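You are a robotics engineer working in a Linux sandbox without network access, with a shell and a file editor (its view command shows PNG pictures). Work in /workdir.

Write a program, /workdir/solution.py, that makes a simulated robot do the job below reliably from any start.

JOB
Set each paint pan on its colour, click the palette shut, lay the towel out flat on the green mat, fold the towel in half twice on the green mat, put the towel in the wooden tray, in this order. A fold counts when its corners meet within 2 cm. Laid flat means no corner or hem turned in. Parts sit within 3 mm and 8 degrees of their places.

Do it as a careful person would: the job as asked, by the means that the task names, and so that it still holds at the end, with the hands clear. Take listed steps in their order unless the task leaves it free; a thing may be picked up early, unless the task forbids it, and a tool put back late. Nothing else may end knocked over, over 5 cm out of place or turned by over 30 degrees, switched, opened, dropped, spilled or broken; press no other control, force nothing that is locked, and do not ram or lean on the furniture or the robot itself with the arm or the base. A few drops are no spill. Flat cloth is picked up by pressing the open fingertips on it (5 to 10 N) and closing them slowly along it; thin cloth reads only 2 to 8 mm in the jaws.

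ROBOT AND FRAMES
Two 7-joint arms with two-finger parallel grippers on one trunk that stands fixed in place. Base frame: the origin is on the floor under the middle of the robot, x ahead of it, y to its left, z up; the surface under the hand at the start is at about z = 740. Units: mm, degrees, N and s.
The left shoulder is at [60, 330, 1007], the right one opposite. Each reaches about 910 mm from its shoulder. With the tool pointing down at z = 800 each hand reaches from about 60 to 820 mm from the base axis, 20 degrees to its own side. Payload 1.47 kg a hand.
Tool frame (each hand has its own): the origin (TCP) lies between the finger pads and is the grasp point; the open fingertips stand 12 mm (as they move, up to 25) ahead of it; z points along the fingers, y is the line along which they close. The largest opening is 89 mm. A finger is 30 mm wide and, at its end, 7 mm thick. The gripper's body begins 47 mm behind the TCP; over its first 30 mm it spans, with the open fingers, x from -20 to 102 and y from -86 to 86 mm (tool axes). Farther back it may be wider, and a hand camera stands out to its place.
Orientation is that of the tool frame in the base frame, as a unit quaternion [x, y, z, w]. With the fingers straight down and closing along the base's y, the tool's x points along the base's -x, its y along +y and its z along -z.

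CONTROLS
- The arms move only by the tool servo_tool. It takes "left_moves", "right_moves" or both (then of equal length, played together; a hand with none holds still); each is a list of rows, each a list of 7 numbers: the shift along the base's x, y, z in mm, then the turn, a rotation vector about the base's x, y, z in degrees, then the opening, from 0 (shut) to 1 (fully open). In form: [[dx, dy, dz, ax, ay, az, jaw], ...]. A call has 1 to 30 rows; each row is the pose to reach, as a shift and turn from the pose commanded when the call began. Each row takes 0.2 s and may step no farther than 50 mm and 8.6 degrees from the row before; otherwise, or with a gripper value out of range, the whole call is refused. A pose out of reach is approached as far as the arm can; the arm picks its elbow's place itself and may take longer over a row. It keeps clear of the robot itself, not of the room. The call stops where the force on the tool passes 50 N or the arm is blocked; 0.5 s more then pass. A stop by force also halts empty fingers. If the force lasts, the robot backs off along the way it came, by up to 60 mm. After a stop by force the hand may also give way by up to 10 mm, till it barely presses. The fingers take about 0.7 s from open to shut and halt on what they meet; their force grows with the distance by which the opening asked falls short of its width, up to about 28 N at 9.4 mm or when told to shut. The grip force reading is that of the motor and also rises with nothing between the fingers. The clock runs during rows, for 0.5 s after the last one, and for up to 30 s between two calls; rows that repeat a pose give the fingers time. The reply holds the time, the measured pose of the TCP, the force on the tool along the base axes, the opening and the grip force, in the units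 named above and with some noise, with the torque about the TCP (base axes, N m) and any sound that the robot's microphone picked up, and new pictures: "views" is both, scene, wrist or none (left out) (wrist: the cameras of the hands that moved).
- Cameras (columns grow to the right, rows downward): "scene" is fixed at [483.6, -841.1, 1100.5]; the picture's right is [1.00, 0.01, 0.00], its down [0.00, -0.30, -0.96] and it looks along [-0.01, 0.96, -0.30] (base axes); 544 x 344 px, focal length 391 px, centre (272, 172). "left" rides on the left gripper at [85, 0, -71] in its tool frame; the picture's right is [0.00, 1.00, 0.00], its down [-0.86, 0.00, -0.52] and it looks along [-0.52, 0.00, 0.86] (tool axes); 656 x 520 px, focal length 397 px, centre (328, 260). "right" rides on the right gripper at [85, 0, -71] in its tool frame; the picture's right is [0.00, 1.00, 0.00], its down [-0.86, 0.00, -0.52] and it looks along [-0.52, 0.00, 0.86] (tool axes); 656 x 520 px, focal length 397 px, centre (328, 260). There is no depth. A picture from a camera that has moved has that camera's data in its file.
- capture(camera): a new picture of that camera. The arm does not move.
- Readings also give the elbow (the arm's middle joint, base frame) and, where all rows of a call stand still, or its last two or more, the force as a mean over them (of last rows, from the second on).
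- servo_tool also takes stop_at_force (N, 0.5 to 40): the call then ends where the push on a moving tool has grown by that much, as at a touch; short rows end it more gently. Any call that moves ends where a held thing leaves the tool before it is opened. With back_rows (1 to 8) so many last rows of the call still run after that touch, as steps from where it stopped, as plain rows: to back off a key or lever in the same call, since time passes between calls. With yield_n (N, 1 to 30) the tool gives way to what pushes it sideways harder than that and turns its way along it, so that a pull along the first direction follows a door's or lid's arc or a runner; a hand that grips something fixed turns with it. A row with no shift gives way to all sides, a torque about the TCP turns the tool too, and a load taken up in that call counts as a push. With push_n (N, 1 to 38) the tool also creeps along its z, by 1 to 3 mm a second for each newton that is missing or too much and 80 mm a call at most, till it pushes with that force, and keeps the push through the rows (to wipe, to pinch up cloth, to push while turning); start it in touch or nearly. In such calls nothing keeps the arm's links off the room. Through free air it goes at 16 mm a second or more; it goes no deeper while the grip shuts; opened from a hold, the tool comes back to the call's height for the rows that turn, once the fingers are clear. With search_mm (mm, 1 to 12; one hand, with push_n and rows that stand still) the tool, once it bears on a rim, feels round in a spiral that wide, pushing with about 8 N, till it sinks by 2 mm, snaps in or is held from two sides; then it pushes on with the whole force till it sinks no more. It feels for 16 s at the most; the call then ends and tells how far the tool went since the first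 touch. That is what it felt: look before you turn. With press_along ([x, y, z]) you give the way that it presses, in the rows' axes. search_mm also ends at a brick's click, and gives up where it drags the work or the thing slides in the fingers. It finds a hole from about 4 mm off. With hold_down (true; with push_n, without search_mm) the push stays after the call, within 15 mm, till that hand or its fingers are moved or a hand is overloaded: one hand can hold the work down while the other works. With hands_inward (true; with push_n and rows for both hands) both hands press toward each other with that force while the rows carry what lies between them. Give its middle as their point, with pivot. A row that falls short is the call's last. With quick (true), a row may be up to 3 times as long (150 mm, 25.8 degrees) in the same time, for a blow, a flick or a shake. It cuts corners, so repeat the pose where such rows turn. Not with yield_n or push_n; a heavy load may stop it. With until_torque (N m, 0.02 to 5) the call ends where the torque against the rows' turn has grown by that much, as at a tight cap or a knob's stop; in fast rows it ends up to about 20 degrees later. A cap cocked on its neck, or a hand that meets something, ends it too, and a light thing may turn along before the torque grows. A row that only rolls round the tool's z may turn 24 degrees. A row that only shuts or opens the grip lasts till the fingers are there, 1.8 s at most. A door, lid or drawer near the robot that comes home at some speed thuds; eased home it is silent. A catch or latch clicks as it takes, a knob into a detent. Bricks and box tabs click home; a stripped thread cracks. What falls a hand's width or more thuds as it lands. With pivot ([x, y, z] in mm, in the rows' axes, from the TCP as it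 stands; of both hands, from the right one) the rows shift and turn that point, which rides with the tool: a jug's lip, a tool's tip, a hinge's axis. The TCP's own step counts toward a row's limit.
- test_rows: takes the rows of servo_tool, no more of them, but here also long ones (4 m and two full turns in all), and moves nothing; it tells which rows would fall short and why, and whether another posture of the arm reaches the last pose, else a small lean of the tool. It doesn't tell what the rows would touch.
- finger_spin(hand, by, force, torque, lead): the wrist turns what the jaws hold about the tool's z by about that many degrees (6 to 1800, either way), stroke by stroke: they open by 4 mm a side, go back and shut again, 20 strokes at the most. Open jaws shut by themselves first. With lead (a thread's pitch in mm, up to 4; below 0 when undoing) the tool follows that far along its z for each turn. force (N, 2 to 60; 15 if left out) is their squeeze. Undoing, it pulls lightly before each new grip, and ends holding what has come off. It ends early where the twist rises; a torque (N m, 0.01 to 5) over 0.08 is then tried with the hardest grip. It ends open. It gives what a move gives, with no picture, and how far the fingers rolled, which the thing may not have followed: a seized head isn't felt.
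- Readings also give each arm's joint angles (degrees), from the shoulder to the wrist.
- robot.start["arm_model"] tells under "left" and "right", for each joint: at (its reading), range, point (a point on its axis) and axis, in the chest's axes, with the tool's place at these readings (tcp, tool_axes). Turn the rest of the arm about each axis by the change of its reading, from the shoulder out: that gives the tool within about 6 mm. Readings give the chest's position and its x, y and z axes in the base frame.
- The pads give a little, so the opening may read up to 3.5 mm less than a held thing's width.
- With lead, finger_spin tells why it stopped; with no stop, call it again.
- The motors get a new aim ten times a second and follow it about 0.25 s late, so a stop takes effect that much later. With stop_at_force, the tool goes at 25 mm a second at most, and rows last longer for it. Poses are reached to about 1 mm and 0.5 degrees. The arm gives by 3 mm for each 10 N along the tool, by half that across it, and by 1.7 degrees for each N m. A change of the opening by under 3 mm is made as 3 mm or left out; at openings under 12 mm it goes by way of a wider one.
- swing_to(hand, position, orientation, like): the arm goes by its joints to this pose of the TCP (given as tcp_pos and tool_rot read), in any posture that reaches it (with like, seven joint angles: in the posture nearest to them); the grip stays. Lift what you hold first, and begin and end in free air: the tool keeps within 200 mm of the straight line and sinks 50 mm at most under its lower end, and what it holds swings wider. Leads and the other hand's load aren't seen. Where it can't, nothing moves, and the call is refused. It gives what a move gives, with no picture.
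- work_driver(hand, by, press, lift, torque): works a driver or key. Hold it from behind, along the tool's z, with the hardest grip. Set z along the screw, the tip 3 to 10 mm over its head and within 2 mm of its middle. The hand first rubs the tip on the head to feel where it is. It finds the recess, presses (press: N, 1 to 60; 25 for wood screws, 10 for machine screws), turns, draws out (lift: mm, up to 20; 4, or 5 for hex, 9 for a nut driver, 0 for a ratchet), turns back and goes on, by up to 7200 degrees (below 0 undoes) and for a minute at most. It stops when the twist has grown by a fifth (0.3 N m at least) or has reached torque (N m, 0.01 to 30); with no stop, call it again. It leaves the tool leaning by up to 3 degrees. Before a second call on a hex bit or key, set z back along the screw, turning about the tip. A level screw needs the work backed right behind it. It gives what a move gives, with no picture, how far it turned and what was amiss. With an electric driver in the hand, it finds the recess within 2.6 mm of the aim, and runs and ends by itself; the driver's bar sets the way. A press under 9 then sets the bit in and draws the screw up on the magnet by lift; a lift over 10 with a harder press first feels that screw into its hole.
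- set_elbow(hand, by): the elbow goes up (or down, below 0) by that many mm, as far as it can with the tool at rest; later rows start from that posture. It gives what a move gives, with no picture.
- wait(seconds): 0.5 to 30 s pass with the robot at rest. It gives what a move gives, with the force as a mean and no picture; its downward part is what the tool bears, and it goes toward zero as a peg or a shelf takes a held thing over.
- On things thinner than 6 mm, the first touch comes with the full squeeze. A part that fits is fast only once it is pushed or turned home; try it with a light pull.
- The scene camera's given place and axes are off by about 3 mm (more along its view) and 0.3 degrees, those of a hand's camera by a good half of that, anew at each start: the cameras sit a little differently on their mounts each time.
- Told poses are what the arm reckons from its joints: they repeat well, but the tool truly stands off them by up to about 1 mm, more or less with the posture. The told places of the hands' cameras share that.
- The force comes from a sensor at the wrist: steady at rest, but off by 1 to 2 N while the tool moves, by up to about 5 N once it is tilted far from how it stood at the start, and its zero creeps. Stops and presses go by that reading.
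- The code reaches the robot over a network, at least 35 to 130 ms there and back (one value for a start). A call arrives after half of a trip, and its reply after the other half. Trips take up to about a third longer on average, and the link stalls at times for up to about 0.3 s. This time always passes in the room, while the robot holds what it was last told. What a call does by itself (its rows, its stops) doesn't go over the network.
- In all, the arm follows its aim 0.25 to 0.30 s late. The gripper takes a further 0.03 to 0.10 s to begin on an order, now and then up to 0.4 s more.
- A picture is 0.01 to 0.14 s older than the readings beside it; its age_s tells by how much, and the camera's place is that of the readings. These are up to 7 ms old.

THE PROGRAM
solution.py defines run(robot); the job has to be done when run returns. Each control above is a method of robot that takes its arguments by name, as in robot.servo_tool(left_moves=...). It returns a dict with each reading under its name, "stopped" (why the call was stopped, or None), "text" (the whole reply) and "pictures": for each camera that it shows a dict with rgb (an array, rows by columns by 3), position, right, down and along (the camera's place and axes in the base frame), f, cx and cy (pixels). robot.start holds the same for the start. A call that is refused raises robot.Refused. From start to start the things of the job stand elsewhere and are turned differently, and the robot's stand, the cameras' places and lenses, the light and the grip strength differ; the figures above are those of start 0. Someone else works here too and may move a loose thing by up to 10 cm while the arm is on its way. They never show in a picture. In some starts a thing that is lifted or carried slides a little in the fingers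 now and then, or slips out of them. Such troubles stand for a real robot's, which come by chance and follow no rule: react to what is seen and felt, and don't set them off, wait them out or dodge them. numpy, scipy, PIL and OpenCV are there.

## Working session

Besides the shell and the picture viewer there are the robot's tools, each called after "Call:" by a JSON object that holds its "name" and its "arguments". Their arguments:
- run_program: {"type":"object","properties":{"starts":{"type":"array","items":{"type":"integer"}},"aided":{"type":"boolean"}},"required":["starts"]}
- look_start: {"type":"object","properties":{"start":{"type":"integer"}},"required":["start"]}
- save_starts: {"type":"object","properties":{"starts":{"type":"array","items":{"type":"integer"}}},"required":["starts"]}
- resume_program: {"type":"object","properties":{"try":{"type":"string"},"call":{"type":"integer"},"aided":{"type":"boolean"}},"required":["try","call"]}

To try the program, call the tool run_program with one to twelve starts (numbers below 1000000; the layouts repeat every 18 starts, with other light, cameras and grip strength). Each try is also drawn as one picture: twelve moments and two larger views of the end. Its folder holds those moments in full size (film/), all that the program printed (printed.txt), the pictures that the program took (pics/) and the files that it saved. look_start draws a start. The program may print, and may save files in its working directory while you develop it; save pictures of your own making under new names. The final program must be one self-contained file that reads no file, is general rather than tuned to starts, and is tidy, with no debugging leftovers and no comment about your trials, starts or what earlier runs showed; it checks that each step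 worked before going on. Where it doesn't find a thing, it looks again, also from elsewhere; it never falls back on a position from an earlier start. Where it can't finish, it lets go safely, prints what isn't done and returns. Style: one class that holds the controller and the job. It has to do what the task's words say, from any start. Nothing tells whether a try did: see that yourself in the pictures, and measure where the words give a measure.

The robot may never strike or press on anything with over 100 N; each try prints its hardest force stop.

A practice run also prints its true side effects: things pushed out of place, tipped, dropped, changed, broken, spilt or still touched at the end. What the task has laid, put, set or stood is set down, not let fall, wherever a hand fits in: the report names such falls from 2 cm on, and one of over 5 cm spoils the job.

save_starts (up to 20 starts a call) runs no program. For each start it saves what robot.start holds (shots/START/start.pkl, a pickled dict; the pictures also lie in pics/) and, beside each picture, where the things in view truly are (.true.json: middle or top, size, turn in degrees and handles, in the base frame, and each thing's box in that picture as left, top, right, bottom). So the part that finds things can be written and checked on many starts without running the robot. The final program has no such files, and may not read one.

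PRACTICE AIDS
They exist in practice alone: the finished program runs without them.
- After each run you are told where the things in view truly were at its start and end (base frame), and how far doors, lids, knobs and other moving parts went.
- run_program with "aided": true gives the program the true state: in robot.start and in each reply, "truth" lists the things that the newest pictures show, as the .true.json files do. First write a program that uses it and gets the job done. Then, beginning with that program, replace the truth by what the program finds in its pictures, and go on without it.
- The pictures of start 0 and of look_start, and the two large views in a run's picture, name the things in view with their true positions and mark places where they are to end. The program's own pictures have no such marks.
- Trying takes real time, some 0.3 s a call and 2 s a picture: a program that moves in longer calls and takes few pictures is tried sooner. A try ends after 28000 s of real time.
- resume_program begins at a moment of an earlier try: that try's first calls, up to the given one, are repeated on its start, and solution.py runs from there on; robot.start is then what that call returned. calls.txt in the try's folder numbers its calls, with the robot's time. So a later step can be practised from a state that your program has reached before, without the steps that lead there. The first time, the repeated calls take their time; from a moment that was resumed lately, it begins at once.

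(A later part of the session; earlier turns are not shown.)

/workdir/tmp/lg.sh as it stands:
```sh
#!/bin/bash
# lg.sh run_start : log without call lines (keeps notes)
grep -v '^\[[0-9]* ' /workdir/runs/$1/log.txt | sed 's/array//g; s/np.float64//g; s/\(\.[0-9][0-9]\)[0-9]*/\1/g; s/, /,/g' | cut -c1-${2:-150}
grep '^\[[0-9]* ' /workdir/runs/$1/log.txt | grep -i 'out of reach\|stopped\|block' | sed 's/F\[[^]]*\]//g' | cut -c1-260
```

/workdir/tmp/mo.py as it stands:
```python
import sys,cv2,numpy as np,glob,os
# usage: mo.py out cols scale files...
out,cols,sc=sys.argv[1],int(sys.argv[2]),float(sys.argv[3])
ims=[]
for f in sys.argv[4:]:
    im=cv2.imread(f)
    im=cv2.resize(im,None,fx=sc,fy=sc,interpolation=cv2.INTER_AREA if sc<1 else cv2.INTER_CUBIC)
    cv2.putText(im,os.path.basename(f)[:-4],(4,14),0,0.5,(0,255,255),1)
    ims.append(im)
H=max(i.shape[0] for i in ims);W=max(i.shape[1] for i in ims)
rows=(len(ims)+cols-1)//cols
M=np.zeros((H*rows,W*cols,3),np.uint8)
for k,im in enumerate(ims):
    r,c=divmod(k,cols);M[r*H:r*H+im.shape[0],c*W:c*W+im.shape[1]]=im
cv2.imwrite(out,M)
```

Call:
{"name": "run_program", "arguments": {"starts": [53,21,22,23,25,20], "aided": true}}

```text
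start 53: the program ran to its end; ended at 586 s after 308 calls; force stops 0; side effects: none; picture: runs/085_start53/film.png
truly, at the start (base frame, mm): pocket palette middle [465.0, -10.0, 745.0], turned -90.0 degrees; paint pan middle [554.0, 90.0, 747.0], turned 70.0 degrees; paint pan middle [619.0, 84.0, 747.0], turned -86.0 degrees; paint pan middle [592.0, -210.0, 747.0], turned -66.0 degrees; paint pan middle [634.0, -32.0, 747.0], turned 32.0 degrees; paint pan middle [531.0, 22.0, 747.0], turned 47.0 degrees; paint pan middle [610.0, 27.0, 747.0], turned -96.0 degrees; paint pan middle [581.0, -71.0, 747.0], turned -79.0 degrees; palette lid middle [562.0, -145.0, 750.0], turned 2.0 degrees; towel middle [758.0, 4.0, 759.0], its own corners [[744.0, 10.0, 741.0], [821.0, -92.0, 742.0], [775.0, -37.0, 787.0], [681.0, 113.0, 743.0]], 26% lying open; green mat top [490.0, 405.0, 742.0], turned 90.0 degrees; cloth tray top [318.0, -50.0, 745.0], turned -90.0 degrees; wooden tray middle [318.0, -50.0, 752.0], turned -90.0 degrees
truly, at the end (base frame, mm): pocket palette middle [469.0, -11.0, 745.0], turned -90.0 degrees; palette lid middle [469.0, -11.0, 755.0], turned 91.0 degrees; towel middle [315.0, -44.0, 749.0], its own corners [[240.0, 47.0, 751.0], [247.0, 51.0, 748.0], [248.0, 51.0, 746.0], [243.0, 45.0, 764.0]], 26% lying open; green mat top [490.0, 405.0, 742.0], turned 90.0 degrees; cloth tray top [318.0, -50.0, 745.0], turned -90.0 degrees; wooden tray middle [318.0, -50.0, 752.0], turned -90.0 degrees; folded t-shirt middle [509.0, 862.0, 771.0], turned -89.0 degrees; fabric stamp middle [242.0, 765.0, 766.0], turned -76.0 degrees; folded t-shirt middle [518.0, 867.0, 750.0], turned -91.0 degrees; stamp holder middle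 [325.0, 865.0, 750.0], turned -90.0 degrees; fabric stamp middle [242.0, 830.0, 766.0], turned -83.0 degrees; fabric stamp middle [242.0, 895.0, 766.0], turned -87.0 degrees; fabric stamp middle [242.0, 960.0, 766.0], turned -99.0 degrees
233 TIP [443. 313. 767.] L 429 tw 0 [228, 147, 199, 309, 94, 395]
235 BITE left 2.0 [228, 147, 199, 309, 94, 395]
240 TRI right top right [(203, 9, 95, 336)] [287, 187, 320, 256, 144, 393]
248 TIP [392. 289. 774.] L 461 tw 0 [146, 243, 382, 272, 196, 469]
250 BITE right 1.5 [146, 243, 382, 272, 196, 469]
258 TRI right top right [(211, 9, 96, 368), (134, -20, 106, 195)] [297, 209, 385, 365, 179, 482]
271 HEM 345.095 [297, 208, 385, 344, 177, 483]
274 sides [380. 264. 401. 242.] 14 [224, 235, 374, 397, 430, 466]
277 sides [393. 295. 392. 294.] 13 [291, 294, 387, 389, 479, 494]
280 sides [392. 300. 394. 294.] 5 [292, 295, 391, 392, 485, 494]
280 FLAT [292, 295, 391, 392, 485, 494]
296 FOLDED [15, 5, 9, 20, 9, 19]
301 CREASE 4.4 27.6 [15, 5, 9, 20, 9, 19]
308 END 4 [13, 2, 9, 20, 10, 18]

start 21: the program ran to its end; ended at 586 s after 267 calls; force stops 0; side effects: none; picture: runs/085_start21/film.png
truly, at the start (base frame, mm): pocket palette middle [465.0, -210.0, 745.0], turned -90.0 degrees; paint pan middle [624.0, -243.0, 747.0], turned -102.0 degrees; paint pan middle [545.0, -158.0, 747.0], turned -104.0 degrees; paint pan middle [559.0, -228.0, 747.0], turned -78.0 degrees; paint pan middle [545.0, -320.0, 747.0], turned 92.0 degrees; paint pan middle [585.0, -109.0, 749.0], turned 140.0 degrees; paint pan middle [525.0, -109.0, 748.0], turned 117.0 degrees; paint pan middle [561.0, -272.0, 747.0], turned 103.0 degrees; palette lid middle [539.0, -392.0, 750.0], turned 7.0 degrees; towel middle [754.0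, -219.0, 758.0], its own corners [[761.0, -169.0, 754.0], [821.0, -316.0, 741.0], [757.0, -247.0, 772.0], [662.0, -109.0, 741.0]], 26% lying open; green mat top [490.0, 205.0, 742.0], turned 90.0 degrees; cloth tray top [318.0, -250.0, 745.0], turned -90.0 degrees; wooden tray middle [318.0, -250.0, 752.0], turned -90.0 degrees
truly, at the end (base frame, mm): pocket palette middle [467.0, -208.0, 745.0], turned -90.0 degrees; palette lid middle [467.0, -208.0, 756.0], turned 90.0 degrees; towel middle [313.0, -245.0, 748.0], its own corners [[246.0, -150.0, 750.0], [243.0, -149.0, 748.0], [243.0, -150.0, 746.0], [243.0, -151.0, 755.0]], 26% lying open; green mat top [490.0, 205.0, 742.0], turned 90.0 degrees; cloth tray top [318.0, -250.0, 745.0], turned -90.0 degrees; wooden tray middle [318.0, -250.0, 752.0], turned -90.0 degrees; folded t-shirt middle [510.0, 662.0, 771.0], turned -89.0 degrees; fabric stamp middle [242.0, 565.0, 766.0], turned -76.0 degrees; stamp holder middle [325.0, 665.0, 750.0], turned -90.0 degrees; folded t-shirt middle [518.0, 667.0, 750.0], turned -91.0 degrees; fabric stamp middle [242.0, 630.0, 766.0], turned -83.0 degrees
116 TIP [482. 193. 768.] L 434 tw 0 [219, 151, 208, 331, 120, 415]
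118 BITE left 1.6 [219, 151, 208, 331, 120, 415]
124 TRI right top right [(174, 6, 112, 274)] [262, 129, 275, 291, 192, 418]
134 TIP [425. 172. 759.] L 472 tw 0 [99, 238, 387, 248, 173, 470]
136 BITE right 1.6 [99, 238, 387, 248, 173, 470]
145 TRI right top right [(216, 9, 97, 380)] [297, 214, 386, 346, 172, 485]
157 HEM 354 [297, 214, 386, 346, 172, 485]
160 sides [381. 244. 394. 249.] 13 [206, 242, 384, 397, 430, 469]
163 sides [386. 262. 393. 263.] 6 [230, 246, 388, 396, 447, 470]
166 sides [390. 238. 395. 251.] 13 [210, 223, 386, 398, 438, 458]
169 sides [391. 262. 393. 262.] 5 [231, 237, 389, 396, 450, 465]
172 sides [394. 252. 394. 248.] 4 [223, 223, 390, 397, 447, 458]
175 sides [392. 261. 396. 261.] 4 [231, 237, 389, 397, 451, 464]
178 sides [394. 249. 395. 250.] 4 [211, 222, 387, 397, 439, 456]
178 MISHAP the towel does not come to lie flat [211, 222, 387, 397, 439, 456]
191 TIP [514. 114. 767.] L 434 tw 0 [89, 143, 307, 245, 193, 371]
193 BITE right 1.2 [89, 143, 307, 245, 193, 371]
199 TRI left top right [(158, -15, 94, 379), (204, 14, 101, 253)] [258, 180, 364, 386, 204, 468]
206 TIP [404. 198. 763.] L 496 tw 0 [251, 158, 253, 390, 139, 487]
208 BITE left 1.6 [251, 158, 253, 390, 139, 487]
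218 TRI right top right [(169, -11, 96, 223), (197, 10, 99, 367)] [284, 232, 379, 383, 168, 478]
231 HEM 343.805 [296, 231, 380, 354, 153, 482]
235 sides [380. 258. 394. 251.] 12 [223, 243, 379, 398, 438, 467]
238 sides [389. 292. 394. 289.] 13 [291, 296, 387, 397, 485, 495]
241 sides [391. 294. 391. 291.] 6 [292, 297, 391, 396, 487, 496]
241 FLAT [292, 297, 391, 396, 487, 496]
257 FOLDED [8, 3, 5, 9, 7, 7]
261 CREASE 4.4 27.6 [8, 3, 5, 9, 7, 7]
267 END 4 [6, 2, 4, 9, 5, 7]

start 22: the program ran to its end; ended at 420 s after 199 calls; force stops 1, the hardest at 50 N; side effects: none; picture: runs/085_start22/film.png
truly, at the start (base frame, mm): pocket palette middle [471.0, -124.0, 745.0], turned -91.0 degrees; paint pan middle [542.0, -45.0, 747.0], turned -80.0 degrees; paint pan middle [534.0, -91.0, 747.0], turned -100.0 degrees; paint pan middle [532.0, -135.0, 747.0], turned -87.0 degrees; paint pan middle [560.0, -179.0, 747.0], turned -37.0 degrees; paint pan middle [628.0, -9.0, 749.0], turned 30.0 degrees; paint pan middle [602.0, -97.0, 747.0], turned -64.0 degrees; paint pan middle [612.0, -195.0, 747.0], turned 14.0 degrees; palette lid middle [549.0, -273.0, 750.0], turned -13.0 degrees; towel middle [777.0, -121.0, 758.0], its own corners [[770.0, -95.0, 741.0], [818.0, -229.0, 741.0], [799.0, -145.0, 783.0], [694.0, 4.0, 741.0]], 25% lying open; green mat top [490.0, 305.0, 742.0], turned 90.0 degrees; cloth tray top [318.0, -150.0, 745.0], turned -90.0 degrees; wooden tray middle [318.0, -150.0, 752.0], turned -90.0 degrees
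truly, at the end (base frame, mm): pocket palette middle [473.0, -125.0, 745.0], turned -92.0 degrees; palette lid middle [473.0, -125.0, 756.0], turned 88.0 degrees; towel middle [315.0, -144.0, 749.0], its own corners [[245.0, -49.0, 750.0], [253.0, -48.0, 748.0], [253.0, -49.0, 746.0], [242.0, -50.0, 751.0]], 27% lying open; green mat top [490.0, 305.0, 742.0], turned 90.0 degrees; cloth tray top [318.0, -150.0, 745.0], turned -90.0 degrees; wooden tray middle [318.0, -150.0, 752.0], turned -90.0 degrees; folded t-shirt middle [509.0, 762.0, 771.0], turned -89.0 degrees; fabric stamp middle [242.0, 665.0, 766.0], turned -76.0 degrees; stamp holder middle [325.0, 765.0, 750.0], turned -90.0 degrees; folded t-shirt middle [518.0, 767.0, 750.0], turned -91.0 degrees; fabric stamp middle [242.0, 730.0, 766.0], turned -83.0 degrees; fabric stamp middle [242.0, 795.0, 766.0], turned -87.0 degrees; fabric stamp middle [242.0, 860.0, 766.0], turned -99.0 degrees
118 TIP [530. 324. 766.] L 428 tw 0 [215, 100, 183, 305, 103, 396]
120 BITE left 1.6 [215, 100, 183, 305, 103, 396]
127 TRI right top right [(191, 7, 98, 346), (193, -4, 103, 273)] [255, 272, 312, 311, 72, 402]
136 TIP [489. 136. 768.] L 490 tw 0 [173, 289, 386, 208, 143, 488]
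138 BITE right 1.3 [173, 289, 386, 208, 143, 488]
148 TRI right top right [(220, 10, 94, 383), (189, -5, 102, 267)] [296, 266, 379, 358, 127, 468]
160 HEM 359.075 [296, 266, 379, 358, 127, 468]
163 sides [389. 286. 396. 291.] 28 [259, 288, 348, 396, 428, 491]
166 sides [397. 293. 392. 293.] 9 [290, 292, 388, 393, 482, 492]
170 sides [394. 298. 392. 292.] 8 [291, 292, 389, 393, 484, 491]
170 FLAT [291, 292, 389, 393, 484, 491]
186 FOLDED [8, 4, 10, 19, 13, 17]
190 CREASE 5.6 22.3 [8, 4, 10, 19, 13, 17]
Stopped: zero-size array to reduction operation minimum which has no identity. Not done: put it in the tray.
199 END 4 [3, 2, 8, 12, 9, 12]

start 23: the program ran to its end; ended at 393 s after 182 calls; force stops 0; side effects: none; picture: runs/085_start23/film.png
truly, at the start (base frame, mm): pocket palette middle [465.0, -110.0, 745.0], turned -90.0 degrees; paint pan middle [556.0, -48.0, 747.0], turned -87.0 degrees; paint pan middle [635.0, -132.0, 747.0], turned 30.0 degrees; paint pan middle [527.0, -91.0, 747.0], turned -128.0 degrees; paint pan middle [546.0, -147.0, 747.0], turned -32.0 degrees; paint pan middle [483.0, -249.0, 747.0], turned 70.0 degrees; paint pan middle [591.0, -7.0, 747.0], turned 81.0 degrees; paint pan middle [601.0, -190.0, 747.0], turned 18.0 degrees; palette lid middle [608.0, -281.0, 750.0], turned -7.0 degrees; towel middle [771.0, -118.0, 757.0], its own corners [[772.0, -103.0, 741.0], [857.0, -219.0, 754.0], [770.0, -67.0, 782.0], [685.0, -26.0, 742.0]], 25% lying open; green mat top [490.0, 305.0, 742.0], turned 90.0 degrees; cloth tray top [318.0, -150.0, 745.0], turned -90.0 degrees; wooden tray middle [318.0, -150.0, 752.0], turned -90.0 degrees
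truly, at the end (base frame, mm): pocket palette middle [468.0, -110.0, 745.0], turned -90.0 degrees; palette lid middle [468.0, -110.0, 756.0], turned 90.0 degrees; towel middle [311.0, -149.0, 748.0], its own corners [[238.0, -56.0, 749.0], [242.0, -55.0, 748.0], [242.0, -56.0, 746.0], [235.0, -59.0, 755.0]], 27% lying open; green mat top [490.0, 305.0, 742.0], turned 90.0 degrees; cloth tray top [318.0, -155.0, 745.0], turned -90.0 degrees; wooden tray middle [318.0, -155.0, 752.0], turned -90.0 degrees; folded t-shirt middle [509.0, 762.0, 771.0], turned -89.0 degrees; fabric stamp middle [242.0, 665.0, 766.0], turned -76.0 degrees; stamp holder middle [325.0, 765.0, 750.0], turned -90.0 degrees; folded t-shirt middle [518.0, 767.0, 750.0], turned -91.0 degrees; fabric stamp middle [242.0, 730.0, 766.0], turned -83.0 degrees
110 TIP [462. 273. 778.] L 406 tw 0 [220, 128, 215, 306, 116, 394]
112 BITE left 2.1 [220, 128, 215, 306, 116, 394]
118 TRI right top right [(161, 9, 108, 283)] [205, 190, 238, 225, 50, 386]
125 TIP [443. 222. 777.] L 450 tw 0 [113, 228, 383, 228, 170, 456]
127 BITE right 1.5 [113, 228, 383, 228, 170, 456]
134 TRI right top right [(206, 9, 96, 360), (149, -13, 97, 198)] [294, 211, 377, 377, 176, 476]
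146 HEM 330.35 [295, 215, 374, 356, 163, 476]
149 sides [378. 257. 396. 251.] 15 [254, 236, 379, 395, 456, 460]
152 sides [391. 289. 394. 293.] 10 [284, 293, 387, 394, 482, 490]
155 sides [394. 292. 395. 293.] 4 [289, 294, 388, 395, 486, 491]
155 FLAT [289, 294, 388, 395, 486, 491]
171 FOLDED [13, 2, 4, 16, 4, 16]
175 CREASE 4.8 27.2 [13, 2, 4, 16, 4, 16]
182 END 4 [7, 2, 4, 12, 5, 11]

start 25: the program ran to its end; ended at 521 s after 237 calls; force stops 0; side effects: none; picture: runs/085_start25/film.png
truly, at the start (base frame, mm): pocket palette middle [460.0, -229.0, 745.0], turned -88.0 degrees; paint pan middle [498.0, -109.0, 747.0], turned -110.0 degrees; paint pan middle [523.0, -165.0, 747.0], turned -88.0 degrees; paint pan middle [550.0, -116.0, 747.0], turned 168.0 degrees; paint pan middle [532.0, -241.0, 747.0], turned -63.0 degrees; paint pan middle [619.0, -303.0, 747.0], turned 134.0 degrees; paint pan middle [601.0, -145.0, 747.0], turned -78.0 degrees; paint pan middle [611.0, -204.0, 747.0], turned -68.0 degrees; palette lid middle [587.0, -386.0, 750.0], turned -174.0 degrees; towel middle [759.0, -216.0, 757.0], its own corners [[764.0, -185.0, 747.0], [835.0, -317.0, 744.0], [749.0, -195.0, 770.0], [674.0, -125.0, 741.0]], 28% lying open; green mat top [490.0, 205.0, 742.0], turned 90.0 degrees; cloth tray top [318.0, -250.0, 745.0], turned -90.0 degrees; wooden tray middle [318.0, -250.0, 752.0], turned -90.0 degrees
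truly, at the end (base frame, mm): pocket palette middle [462.0, -228.0, 745.0], turned -88.0 degrees; palette lid middle [462.0, -228.0, 756.0], turned -89.0 degrees; towel middle [573.0, 157.0, 744.0], its own corners [[427.0, -37.0, 743.0], [429.0, 350.0, 759.0], [719.0, 355.0, 750.0], [721.0, -42.0, 747.0]], 99% lying open; green mat top [490.0, 205.0, 742.0], turned 90.0 degrees; cloth tray top [318.0, -250.0, 745.0], turned -90.0 degrees; wooden tray middle [318.0, -250.0, 752.0], turned -90.0 degrees; fabric stamp middle [242.0, 565.0, 766.0], turned -76.0 degrees; stamp holder middle [325.0, 665.0, 750.0], turned -90.0 degrees; fabric stamp middle [242.0, 630.0, 766.0], turned -83.0 degrees
102 TIP [465. 198. 772.] L 416 tw 0 [209, 150, 185, 302, 107, 386]
104 BITE left 2.0 [209, 150, 185, 302, 107, 386]
111 TRI right top right [(172, -2, 104, 259)] [289, 215, 258, 274, 52, 412]
118 TIP [430.  94. 765.] L 476 tw 0 [145, 232, 377, 267, 157, 470]
120 BITE right 1.5 [145, 232, 377, 267, 157, 470]
130 TRI right top right [(197, 13, 94, 371), (129, -24, 124, 215)] [297, 225, 379, 350, 156, 481]
144 HEM 354.005 [296, 224, 383, 315, 161, 479]
147 sides [386. 244. 399. 257.] 12 [208, 239, 382, 397, 431, 466]
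150 sides [395. 263. 399. 266.] 4 [234, 235, 390, 397, 452, 464]
153 sides [397. 254. 399. 250.] 4 [224, 216, 388, 398, 449, 452]
156 sides [396. 264. 401. 264.] 3 [235, 234, 391, 397, 453, 464]
159 sides [399. 254. 399. 254.] 4 [225, 223, 391, 398, 450, 457]
162 sides [396. 263. 401. 265.] 4 [234, 235, 390, 397, 453, 463]
165 sides [399. 255. 399. 252.] 4 [226, 224, 392, 398, 451, 458]
165 MISHAP the towel does not come to lie flat [226, 224, 392, 398, 451, 458]
178 TIP [551. 140. 767.] L 434 tw 0 [105, 121, 309, 277, 204, 366]
180 BITE right 1.5 [105, 121, 309, 277, 204, 366]
186 TRI left top right [(226, 15, 102, 275)] [274, 173, 346, 261, 229, 433]
196 TIP [459. 180. 766.] L 503 tw 0 [282, 185, 213, 380, 125, 486]
198 BITE left 2.5 [282, 185, 213, 380, 125, 486]
207 TRI right top right [(211, 11, 98, 364), (121, -30, 136, 180)] [294, 182, 375, 337, 194, 467]
220 HEM 342 [296, 185, 385, 325, 203, 466]
224 sides [370. 280. 405. 234.] 25 [228, 239, 346, 389, 421, 448]
227 sides [382. 290. 399. 280.] 17 [291, 283, 386, 387, 479, 485]
230 sides [382. 292. 401. 299.] 16 [293, 288, 386, 394, 486, 487]
233 sides [385. 293. 403. 297.] 14 [294, 290, 387, 397, 489, 489]
233 MISHAP the towel does not come to lie flat [294, 290, 387, 397, 489, 489]
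Stopped: the towel does not come to lie flat. Not done: lay the towel out flat; fold it twice; put it in the tray.
237 END 2 [294, 290, 387, 397, 489, 489]

start 20: the program ran to its end; ended at 575 s after 297 calls; force stops 0; side effects: none; picture: runs/085_start20/film.png
truly, at the start (base frame, mm): pocket palette middle [465.0, -110.0, 745.0], turned -90.0 degrees; paint pan middle [548.0, -9.0, 749.0], turned 131.0 degrees; paint pan middle [558.0, -68.0, 747.0], turned -116.0 degrees; paint pan middle [569.0, -197.0, 747.0], turned -134.0 degrees; paint pan middle [393.0, -322.0, 747.0], turned -129.0 degrees; paint pan middle [621.0, -6.0, 749.0], turned 137.0 degrees; paint pan middle [557.0, -113.0, 747.0], turned -86.0 degrees; paint pan middle [465.0, -228.0, 747.0], turned 90.0 degrees; palette lid middle [653.0, -283.0, 750.0], turned 6.0 degrees; towel middle [775.0, -122.0, 758.0], its own corners [[772.0, -89.0, 741.0], [834.0, -217.0, 742.0], [784.0, -135.0, 779.0], [722.0, 4.0, 742.0]], 25% lying open; green mat top [490.0, 305.0, 742.0], turned 90.0 degrees; cloth tray top [318.0, -150.0, 745.0], turned -90.0 degrees; wooden tray middle [318.0, -150.0, 752.0], turned -90.0 degrees
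truly, at the end (base frame, mm): pocket palette middle [468.0, -108.0, 745.0], turned -90.0 degrees; palette lid middle [468.0, -108.0, 756.0], turned 91.0 degrees; towel middle [380.0, 215.0, 750.0], its own corners [[467.0, 264.0, 743.0], [504.0, 38.0, 750.0], [335.0, 51.0, 743.0], [317.0, 398.0, 747.0]], 37% lying open; green mat top [490.0, 305.0, 742.0], turned 90.0 degrees; cloth tray top [318.0, -150.0, 745.0], turned -90.0 degrees; wooden tray middle [318.0, -150.0, 752.0], turned -90.0 degrees; folded t-shirt middle [509.0, 762.0, 771.0], turned -89.0 degrees; fabric stamp middle [242.0, 665.0, 766.0], turned -76.0 degrees; stamp holder middle [325.0, 765.0, 750.0], turned -90.0 degrees; folded t-shirt middle [518.0, 767.0, 750.0], turned -91.0 degrees; fabric stamp middle [242.0, 730.0, 766.0], turned -83.0 degrees; fabric stamp middle [242.0, 795.0, 766.0], turned -87.0 degrees; fabric stamp middle [242.0, 860.0, 766.0], turned -99.0 degrees
168 TIP [447. 282. 766.] L 433 tw 0 [217, 144, 229, 328, 118, 416]
170 BITE left 2.1 [217, 144, 229, 328, 118, 416]
176 TRI right top right [(206, 10, 98, 338)] [285, 201, 318, 264, 126, 403]
187 TIP [402. 195. 767.] L 470 tw 0 [134, 237, 382, 276, 171, 470]
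189 BITE right 1.6 [134, 237, 382, 276, 171, 470]
198 TRI right top right [(204, 8, 97, 366), (129, -23, 116, 203)] [297, 216, 379, 357, 165, 483]
211 MISHAP the towel slipped out [296, 214, 380, 333, 166, 480]
228 TIP [471. 147. 769.] L 364 tw 0 [185, 104, 237, 325, 157, 374]
230 BITE right 2.1 [185, 104, 237, 325, 157, 374]
237 TRI left top right [(201, 12, 96, 248), (119, -24, 125, 330)] [178, 258, 343, 351, 182, 431]
245 TIP [484. 227. 758.] L 465 tw 0 [134, 273, 385, 229, 139, 481]
247 BITE left 1.2 [134, 273, 385, 229, 139, 481]
256 TRI right top right [(178, 13, 95, 366), (164, -4, 101, 227)] [232, 217, 339, 367, 165, 455]
270 HEM 359.675 [232, 214, 348, 377, 188, 438]
274 sides [209. 401. 211. 632.] inf [208, 185, 199, 367, 231, 403]
278 sides [467. 408. 209. 915.] inf [212, 197, 200, 363, 236, 406]
281 sides [ 90. 390. 194. 511.] inf [204, 173, 215, 361, 243, 405]
284 sides [156. 387. 224. 593.] inf [204, 189, 216, 348, 246, 404]
287 sides [139. 389. 204. 568.] inf [200, 167, 225, 353, 247, 405]
290 sides [379. 222. 550. 112.] inf [202, 186, 223, 340, 249, 403]
293 sides [ 97. 382. 209. 531.] inf [201, 170, 229, 347, 251, 406]
293 MISHAP the towel does not come to lie flat [201, 170, 229, 347, 251, 406]
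Stopped: the towel does not come to lie flat. Not done: lay the towel out flat; fold it twice; put it in the tray.
297 END 2 [201, 170, 229, 347, 251, 406]
```

```bash
cd /workdir; python3 tmp/mo.py tmp/m.png 4 0.6 runs/085_start21/v*_160.png runs/085_start21/v*_163.png runs/085_start21/v*_166.png runs/085_start21/v*_235.png runs/085_start25/v*_147.png runs/085_start25/v*_150.png runs/085_start25/v*_153.png runs/085_start25/v*_233.png runs/085_start53/v*_274.png runs/085_start23/v*_149.png runs/085_start22/v*_163.png runs/085_start22/v*_170.png; grep -A1 '^\[\(160\|163\|166\) ' runs/085_start21/log.txt | grep TOWEL;  grep -A1 '^\[\(147\|150\|153\) ' runs/085_start25/log.txt | grep TOWEL
```

```text
    TOWEL [[368, -2, 743], [332, 380, 743], [574, 375, 743], [573, -22, 743]] 0.83 764.0 [206, 242, 384, 397, 430, 469]
    TOWEL [[484, -5, 743], [478, 383, 743], [724, 372, 743], [713, -24, 743]] 0.89 760.0 [230, 246, 388, 396, 447, 470]
    TOWEL [[340, -3, 743], [336, 383, 744], [559, 376, 743], [549, -22, 743]] 0.85 759.0 [210, 223, 386, 398, 438, 458]
    TOWEL [[366, 1, 745], [340, 382, 743], [579, 376, 743], [573, -21, 747]] 0.83 760.0 [208, 239, 382, 397, 431, 466]
    TOWEL [[483, 12, 746], [487, 402, 743], [722, 396, 743], [717, -1, 748]] 0.89 752.0 [234, 235, 390, 397, 452, 464]
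    TOWEL [[332, 10, 746], [343, 398, 743], [559, 397, 743], [556, -1, 748]] 0.85 758.0 [224, 216, 388, 398, 449, 452][ WARN:0@0.031] global loadsave.cpp:275 findDecoder imread_('runs/085_start21/v*_235.png'): can't open/read file: check file path/integrity
Traceback (most recent call last):
  File "/workdir/tmp/mo.py", line 7, in <module>
    im=cv2.resize(im,None,fx=sc,fy=sc,interpolation=cv2.INTER_AREA if sc<1 else cv2.INTER_CUBIC)
cv2.error: OpenCV(4.12.0) /io/opencv/modules/imgproc/src/resize.cpp:4208: error: (-215:Assertion failed) !ssize.empty() in function 'resize'
```

View /workdir/tmp/m.png

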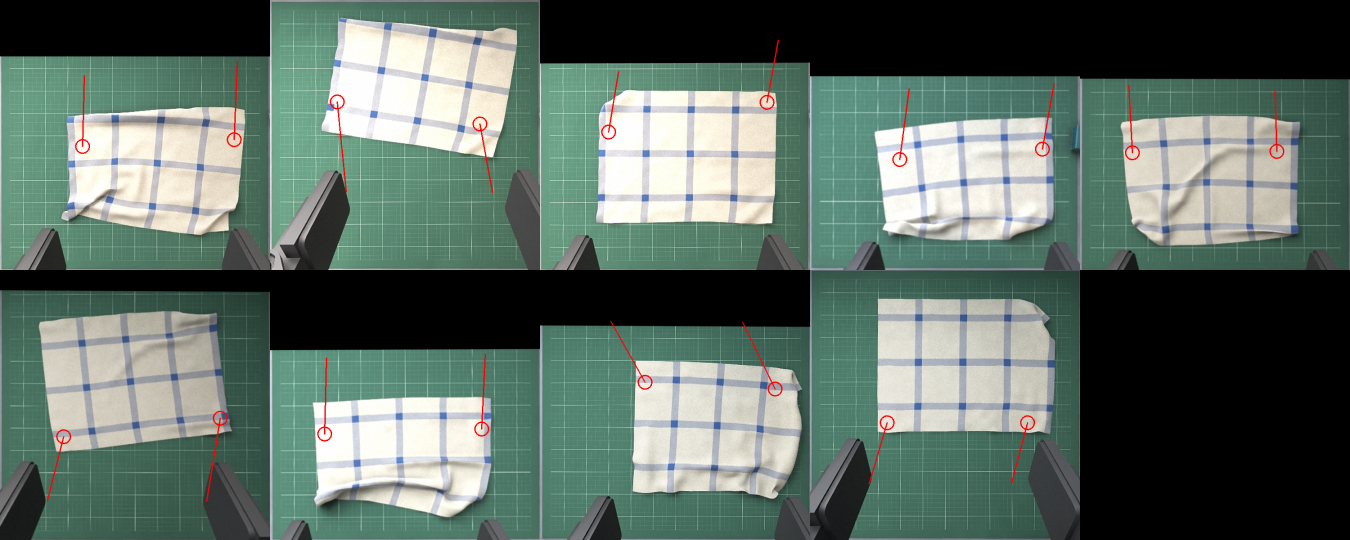

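```bash
cd /workdir && python3 tmp/mo.py tmp/m.png 4 0.6 runs/085_start21/v*_160.png runs/085_start21/v*_163.png runs/085_start21/v*_166.png runs/085_start21/v*_234.png runs/085_start25/v*_147.png runs/085_start25/v*_150.png runs/085_start25/v*_153.png runs/085_start25/v*_233.png runs/085_start53/v*_274.png runs/085_start23/v*_149.png runs/085_start22/v*_163.png runs/085_start22/v*_169.png
```

```text
(no output)
```

View /workdir/tmp/m.png

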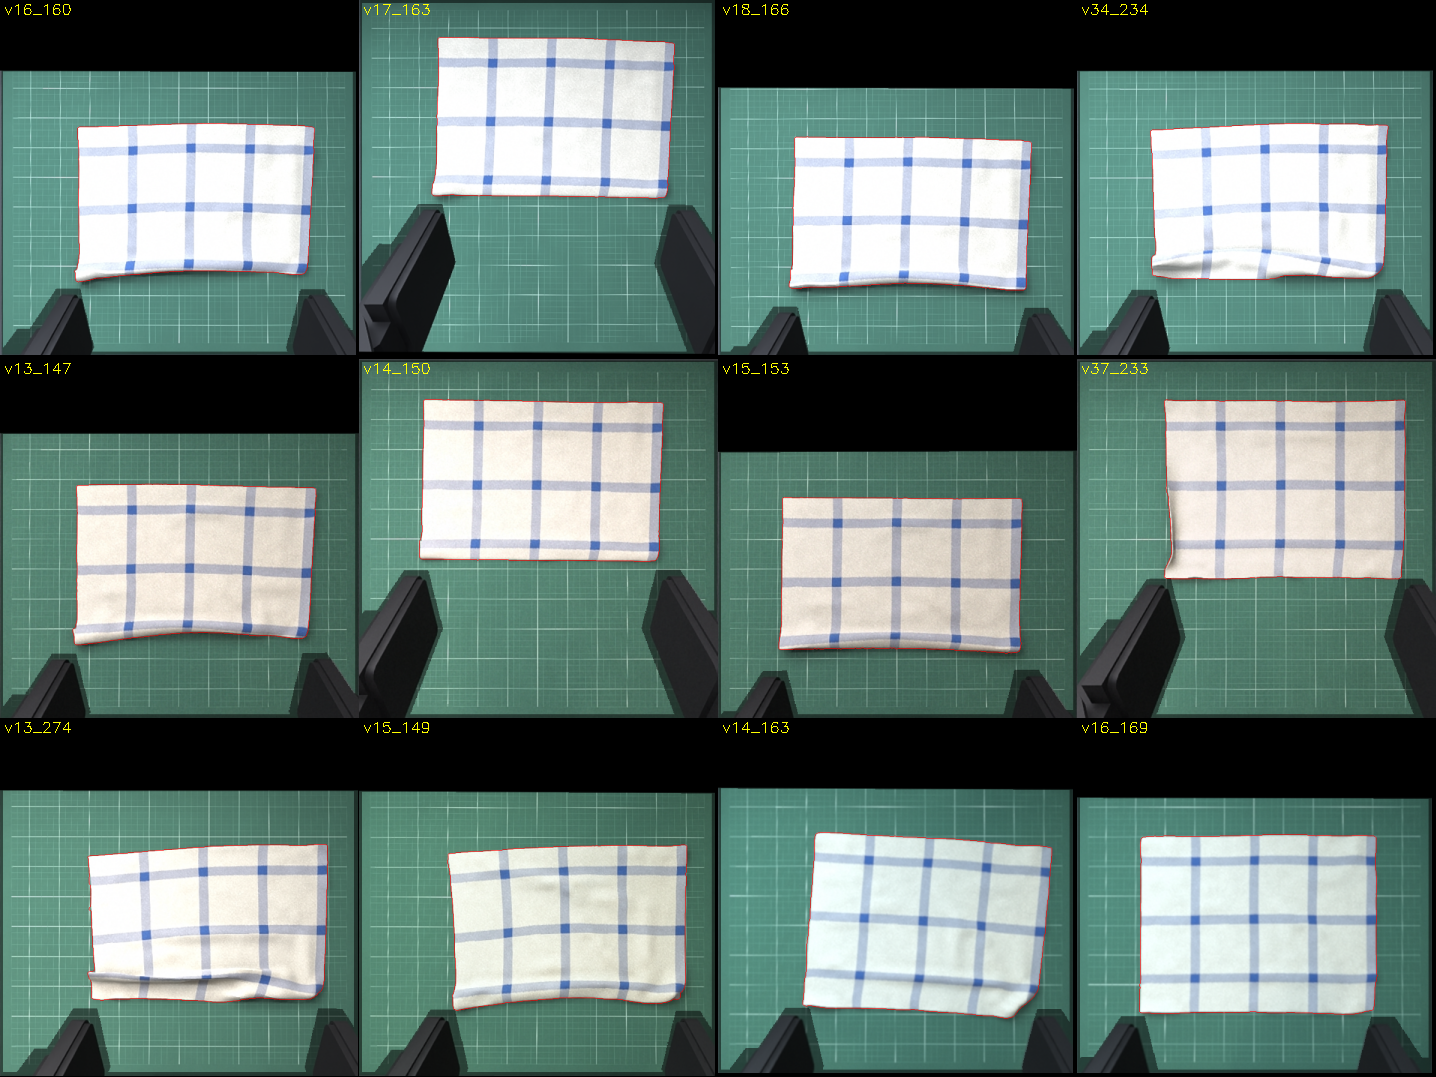

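```bash
cd /workdir && for r in 082_start19 082_start24 082_start32 082_start35 085_start53 085_start21 085_start22 085_start23; do echo $r; awk '/TOWEL/{t=$0} /NOTE.*(FLAT|FOLDED|END|DONE)/{print $3, t}' runs/$r/log.txt | sed 's/ *TOWEL//; s/, /,/g' | cut -c1-100; done; grep '^\[[0-9]* ' runs/085_start22/log.txt | grep -i 'out of reach\|block\|passed\|left the' | cut -c1-330;  grep '^\[2\(09\|1[0-2]\) ' runs/085_start20/log.txt | cut -c1-330; grep -c MISHAP runs/085_start*/log.txt
```

```text
082_start19
FLAT [[436,24,755],[464,408,743],[753,385,743],[722,-12,745]] 0.99 755.0 [288,290,385,398,481,493]
FOLDED [[545,373,745],[541,375,744],[538,374,743],[542,376,760]] 0.26 760.0 [16,3,5,18,7,16]
DONE [[302,-99,749],[299,-99,748],[298,-100,746],[302,-99,760]] 0.25 763.0 [11,2,3,15,5,12]
082_start24
FLAT [[589,31,743],[591,424,743],[297,422,743],[296,30,749]] 0.99 749.0 [293,294,393,392,488,492]
FOLDED [[539,355,748],[541,351,743],[539,351,744],[544,354,747]] 0.26 767.0 [5,2,7,7,6,6]
DONE [[290,-149,753],[293,-149,746],[292,-150,747],[294,-146,751]] 0.27 764.0 [5,2,8,6,6,6]
082_start32
FLAT [[433,-5,743],[463,378,743],[756,352,745],[721,-43,747]] 0.99 748.0 [291,294,384,397,481,494]
FOLDED [[541,355,748],[544,362,745],[543,359,743],[538,358,752]] 0.27 757.0 [6,4,8,10,7,10]
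DONE [[297,-200,750],[294,-194,748],[296,-196,746],[297,-198,754]] 0.27 762.0 [4,3,7,8,6,8]
082_start35
FLAT [[295,185,743],[295,575,743],[592,576,743],[587,184,759]] 1.0 759.0 [292,297,390,392,491,488]
FOLDED [[540,435,756],[541,435,744],[542,435,743],[541,435,758]] 0.27 762.0 [2,1,12,15,13,14]
DONE [[241,49,759],[241,50,748],[240,50,746],[241,48,760]] 0.26 764.0 [1,2,11,14,13,12]
085_start53
FLAT [[302,142,743],[298,533,743],[593,530,743],[594,138,746]] 0.98 748.0 [292,295,391,392,485,494]
FOLDED [[532,441,746],[541,441,745],[540,437,743],[531,439,761]] 0.27 765.0 [15,5,9,20,9,19]
END [[240,47,751],[247,51,748],[248,51,746],[243,45,764]] 0.26 767.0 [13,2,9,20,10,18]
085_start21
FLAT [[300,35,743],[294,426,745],[591,426,743],[592,30,746]] 1.0 747.0 [292,297,391,396,487,496]
FOLDED [[545,352,747],[541,355,745],[539,353,743],[539,355,752]] 0.26 758.0 [8,3,5,9,7,7]
END [[246,-150,750],[243,-149,748],[243,-150,746],[243,-151,755]] 0.26 762.0 [6,2,4,9,5,7]
085_start22
FLAT [[299,105,743],[295,494,748],[587,494,743],[590,101,743]] 1.0 750.0 [291,292,389,393,484,491]
FOLDED [[537,440,746],[540,431,745],[539,428,743],[530,444,748]] 0.28 762.0 [8,4,10,19,13,17]
END [[245,-49,750],[253,-48,748],[253,-49,746],[242,-50,751]] 0.27 762.0 [3,2,8,12,9,12]
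085_start23
FLAT [[299,63,757],[298,451,743],[592,450,743],[588,55,751]] 0.99 757.0 [289,294,388,395,486,491]
FOLDED [[537,433,745],[541,432,745],[540,432,743],[527,436,752]] 0.27 757.0 [13,2,4,16,4,16]
END [[238,-56,749],[242,-55,748],[242,-56,746],[235,-59,755]] 0.27 763.0 [7,2,4,12,5,11]
[191 servo t=393.1 +4.3 real 114] r 277.2 -14.9 805.8 153.1 17.3 34.8 5.1 F[-0.6,0.1,0.1] g22 q[86,10,-44,170,-29,-40,-77] stops so far: 1, the hardest at 50 N stopped in row 15 (right hand): the force on the tool passed its limit
[209 servo t=346.9 +1.2 real 5] l 656.8 419.3 1106.6 135 -0.2 0.2 1.6 F[0.1,0.2,-0.2] g21 q[-2,32,-10,49,5,98,123] r 647.1 86.8 1091.7 135 18.6 12.9 1.2 F[0.3,-0.8,0.2] g2 q[31,35,6,55,-4,66,-97]
[210 servo t=348.1 +1.2 real 5] l 656.3 431.3 1106.5 135 -0.1 0.1 1.6 F[0.0,0.2,-0.1] g21 q[-3,32,-11,48,5,98,122] r 647.1 87 1091.7 135 18.6 12.9 1.2 F[0.3,-0.8,0.2] g2 q[31,35,6,55,-4,66,-97]
[211 servo t=349.0 +0.9 real 5] l 655.6 443.2 1106.6 135 0.9 0.4 1.6 F[0.2,0.6,-0.3] g21 q[-4,31,-11,51,5,96,121] r 647 87 1091.8 135 18.6 12.9 0.5 F[0.4,-0.9,0.2] g0 q[31,35,6,55,-4,66,-97] stopped in row 3 (right hand): the held thing left the tool; the comma
[212 servo t=353.4 +4.4 real 23] r 420.2 -192.6 1064.3 -0.1 0.1 -0 31.5 F[0.4,-0.5,0.0] g0 q[22,-18,-1,119,0,78,21]
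runs/085_start20/log.txt:3
runs/085_start21/log.txt:1
runs/085_start22/log.txt:0
runs/085_start23/log.txt:0
runs/085_start25/log.txt:2
runs/085_start53/log.txt:3
```

```bash
cd /workdir && for s in 53 20; do tmp/lg.sh 085_start$s 150 | grep -v 'TOWEL\|stereo\|NOTE\|stretch\|^well\|^\[' | awk '/^seat/{s=s" "$2":"$3; next} {if(s){print "seat"s; s=""}; print}' | sed '/^lid top/q' | cut -c1-170; echo; done
```

```text
palette [464.6  -9.3  90. ] 0.78
palette [465.9 -10.5  90. ] 0.59
sunk {'left': 0.0,'right': (5.0)}
marks [[64.0,62.0,63.0],[92.0,143.0,94.0],[78.0,111.0,178.0],[138.0,98.0,170.0],[212.0,89.0,82.0],[241.0,151.0,84.0],[245.0,216.0,98.0]] [250. 243. 23
near 0 [ 594.2 -208.5  113.9] 0.72 [43. 42. 43.]
held [467.  -78.4  89.9] 0.65 palette [466.9 -10.3  90. ] 0.74 [ 0.5 -0.4 -0.1  0.   0. ] [ 1.  -1.4 -0.2  0.   0. ]
seat (0,0):5.4 (1.3,0):4.7 (-1.3,0):5.3 (0,1.4):4.5 (0,-1.4):5.4 (2.6,0):5.3 (-2.6,0):5.2 (2,1.8):4.3 (2,-1.8):5.1 (-2,1.8):5.4 (-2,-1.8):5.4
MISHAP it does not go in
palette [465.2 -10.   89.8] 0.9
near 0 [ 595.8 -207.4  113.2] 0.72 [41. 39. 40.]
held [465.7 -78.3  89.1] 0.65 palette [466.5 -10.4  90.2] 0.74 [-0.8  0.   0.1  0.   0. ] [-0.2 -1.6 -0.6  0.   0. ]
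seat (0,0):5.2 (1.3,0):-0.2
near 1 [635.1 -32.2  31.2] 0.61 [ 84. 140.  87.]
held [468.5 -57.4  91.1] 0.53 palette [467.  -10.6  89.6] 0.77 [-5.5  0.2 -0.4  0.   0. ] [-6.1 -2.   0.2  0.   0. ]
seat (0,0):-0.5
near 2 [555.8  90.6  69.6] 0.65 [ 75. 124. 209.]
held [465.7 -34.5  89.8] 0.55 palette [466.9 -10.6  90.3] 0.76 [-5.5 -0.3 -0.1  0.   0. ] [-5.7  0.3  0.   0.   0. ]
seat (0,0):5.2 (1.3,0):5.1 (-1.3,0):5.2 (0,1.4):4.2 (0,-1.4):5.3 (2.6,0):5.2 (-2.6,0):5.2 (2,1.8):5.1 (2,-1.8):5.2 (-2,1.8):5.2 (-2,-1.8):5.2
MISHAP it does not go in
palette [466.4 -11.3  90. ] 0.87
near 2 [557.8  89.6  68.5] 0.61 [ 75. 124. 208.]
held [467.5 -33.1  88.9] 0.57 palette [467.9 -11.5  90.1] 0.73 [-6.3 -0.  -0.   0.   0. ] [-5.8 -0.3 -1.   0.   0. ]
seat (0,0):5.0 (1.3,0):5.0 (-1.3,0):5.3 (0,1.4):-0.6
near 3 [583.3 -70.7 100.3] 0.63 [128.  83. 165.]
held [468.4 -10.9  89.5] 0.58 palette [468.6 -11.2  90.3] 0.76 [-6.   0.3  0.5  0.   0. ] [-5.1 -0.6 -0.1  0.   0. ]
seat (0,0):4.5 (1.3,0):4.1 (-1.3,0):5.8 (0,1.4):5.1 (0,-1.4):5.4 (2.6,0):5.5 (-2.6,0):5.6 (2,1.8):5.3 (2,-1.8):5.5 (-2,1.8):5.9 (-2,-1.8):5.7
MISHAP it does not go in
palette [467.8 -11.   90.2] 0.87
near 3 [586.3 -69.7 100.9] 0.65 [123.  80. 159.]
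held [467.1  -9.7  90.7] 0.56 palette [469.6 -11.1  90.1] 0.73 [-6.3 -0.4 -0.5  0.   0. ] [-5.  -0.4 -0.4  0.   0. ]
seat (0,0):5.5 (1.3,0):5.9 (-1.3,0):5.8 (0,1.4):-0.3
near 4 [532.7  22.4  46.8] 0.63 [212.  75.  67.]
held [468.4  11.9  89.3] 0.54 palette [469.5 -11.7  90.3] 0.74 [-5.8 -0.2  0.   0.   0. ] [-5.7  0.2 -0.8  0.   0. ]
seat (0,0):5.3 (1.3,0):5.6 (-1.3,0):5.8 (0,1.4):-0.2
near 5 [612.3  28.1  83.7] 0.65 [236. 138.  55.]
held [469.2  33.2  90.3] 0.56 palette [469.8 -12.4  90.2] 0.73 [-6.2  0.2 -0.3  0.   0. ] [-6.9 -0.  -0.5  0.   0. ]
seat (0,0):4.3 (1.3,0):-0.7
near 6 [621.5  84.4  93.9] 0.63 [255. 238.  88.]
held [470.3  58.   89.9] 0.54 palette [469.6 -12.3  90.5] 0.67 [-5.5  0.3 -0.3  0.   0. ] [-3.1 -0.7 -0.8  0.   0. ]
seat (0,0):6.7 (1.3,0):0.8
palette [468.2 -12.4  90.3] 0.84
lid [ 562.5 -144.4    2.2] [ 562.5 -145.5    2.1] 0.66
lid near [ 560.4 -145.3    2. ] 0.74
held [537.5 -12.2  90.3] 0.75 palette [469.9 -13.   90.3] 0.68 [-15.    0.8   0.    0.    0. ] [-14.8  -2.1   0.    0.    0. ]
held [405.7 -13.7  89.7] 0.67 palette [469.2 -12.6  90.3] 0.66 [-15.    0.8   0.    0.    0. ] [-14.8  -2.6  -0.5   0.    0. ]
seat (0,0):-0.9
lid top 2.02

palette [ 467.3 -111.1   90. ] 0.85
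palette [ 466.9 -110.8   90.1] 0.9
sunk {'left': 0.0,'right': (1.0)}
marks [[59.0,61.0,65.0],[83.0,139.0,94.0],[72.0,109.0,184.0],[122.0,92.0,168.0],[189.0,83.0,80.0],[231.0,142.0,78.0],[240.0,213.0,89.0]] [255. 255. 25
near 0 [ 571.4 -195.6   46.2] 0.67 [40. 41. 45.]
held [ 466.8 -178.8   90.2] 0.62 palette [ 465.9 -107.8   89.9] 0.78 [ 0.3  0.3 -0.1  0.   0. ] [ 1.8 -0.1  0.1  0.   0. ]
seat (0,0):5.9 (1.3,0):5.2 (-1.3,0):6.1 (0,1.4):6.0 (0,-1.4):6.1 (2.6,0):0.2
near 1 [ 394.7 -319.9   51.1] 0.65 [ 68. 121.  77.]
held [ 464.2 -152.2   90.6] 0.54 palette [ 466.7 -107.5   90.4] 0.74 [-5.8 -0.6 -0.   0.   0. ] [-5.1  1.3  0.4  0.   0. ]
seat (0,0):5.5 (1.3,0):5.6 (-1.3,0):5.4 (0,1.4):5.0 (0,-1.4):5.5 (2.6,0):5.4 (-2.6,0):5.4 (2,1.8):5.5 (2,-1.8):5.5 (-2,1.8):4.9 (-2,-1.8):5.6
MISHAP it does not go in
palette [ 468.2 -110.8   90.2] 0.91
near 1 [ 394.4 -319.8   51.2] 0.64 [ 63. 115.  72.]
held [ 468.2 -155.6   90.3] 0.52 palette [ 466.7 -107.6   90.1] 0.78 [-5.5 -0.4  0.   0.   0. ] [-5.  -0.9  0.2  0.   0. ]
seat (0,0):-1.0
near 2 [547.7  -6.7 130.5] 0.62 [ 53.  94. 172.]
held [ 466.8 -130.3   88. ] 0.55 palette [ 467.  -107.8   90.4] 0.72 [-6.  -0.7  0.   0.   0. ] [-6.  -0.6 -2.   0.   0. ]
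seat (0,0):-0.5
near 3 [ 465.7 -225.    90.9] 0.67 [108.  75. 156.]
held [ 466.8 -105.6   90.5] 0.54 palette [ 467.9 -107.9   90.5] 0.73 [-6.5  0.3 -0.   0.   0. ] [-5.3  0.9 -0.4  0.   0. ]
seat (0,0):5.7 (1.3,0):5.5 (-1.3,0):5.9 (0,1.4):4.7 (0,-1.4):5.8 (2.6,0):5.6 (-2.6,0):5.7 (2,1.8):-0.3
near 4 [619.7  -3.6 135.6] 0.67 [154.  55.  50.]
held [468.2 -87.4  88.4] 0.5 palette [ 467.7 -107.8   90.4] 0.73 [-6.1  0.3 -0.1  0.   0. ] [-8.3 -1.  -2.5  0.   0. ]
seat (0,0):3.0 (1.3,0):3.2 (-1.3,0):1.9
near 5 [ 557.5 -109.7   94.1] 0.62 [227. 133.  53.]
held [465.4 -60.4  90.6] 0.51 palette [ 467.4 -107.7   90.6] 0.66 [-6.5  0.3  0.1  0.   0. ] [-5.9  1.5  0.2  0.   0. ]
seat (0,0):5.3 (1.3,0):0.2
near 6 [560.1 -65.1  64.2] 0.59 [235. 205.  65.]
held [464.4 -38.3  90.9] 0.53 palette [ 467.9 -107.4   90.5] 0.66 [-5.5 -0.1 -0.2  0.   0. ] [-4.6  1.  -0.1  0.   0. ]
seat (0,0):-0.2
palette [ 469.2 -111.6   90.4] 0.88
lid [ 655.3 -283.2    5.6] [ 655.9 -285.     5.6] 0.67
lid near [ 655.2 -284.2    5.7] 0.65
held [ 536.3 -111.9   90.6] 0.7 palette [ 468.4 -108.7   90.4] 0.8 [-14.7   0.4  -0.    0.    0. ] [-15.   -1.1   0.1   0.    0. ]
held [ 404.6 -112.5   89.8] 0.65 palette [ 466.4 -108.1   90. ] 0.71 [-14.7   0.4  -0.    0.    0. ] [-15.1  -1.5  -0.6   0.    0. ]
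seat (0,0):0.1
lid top 1.22
```

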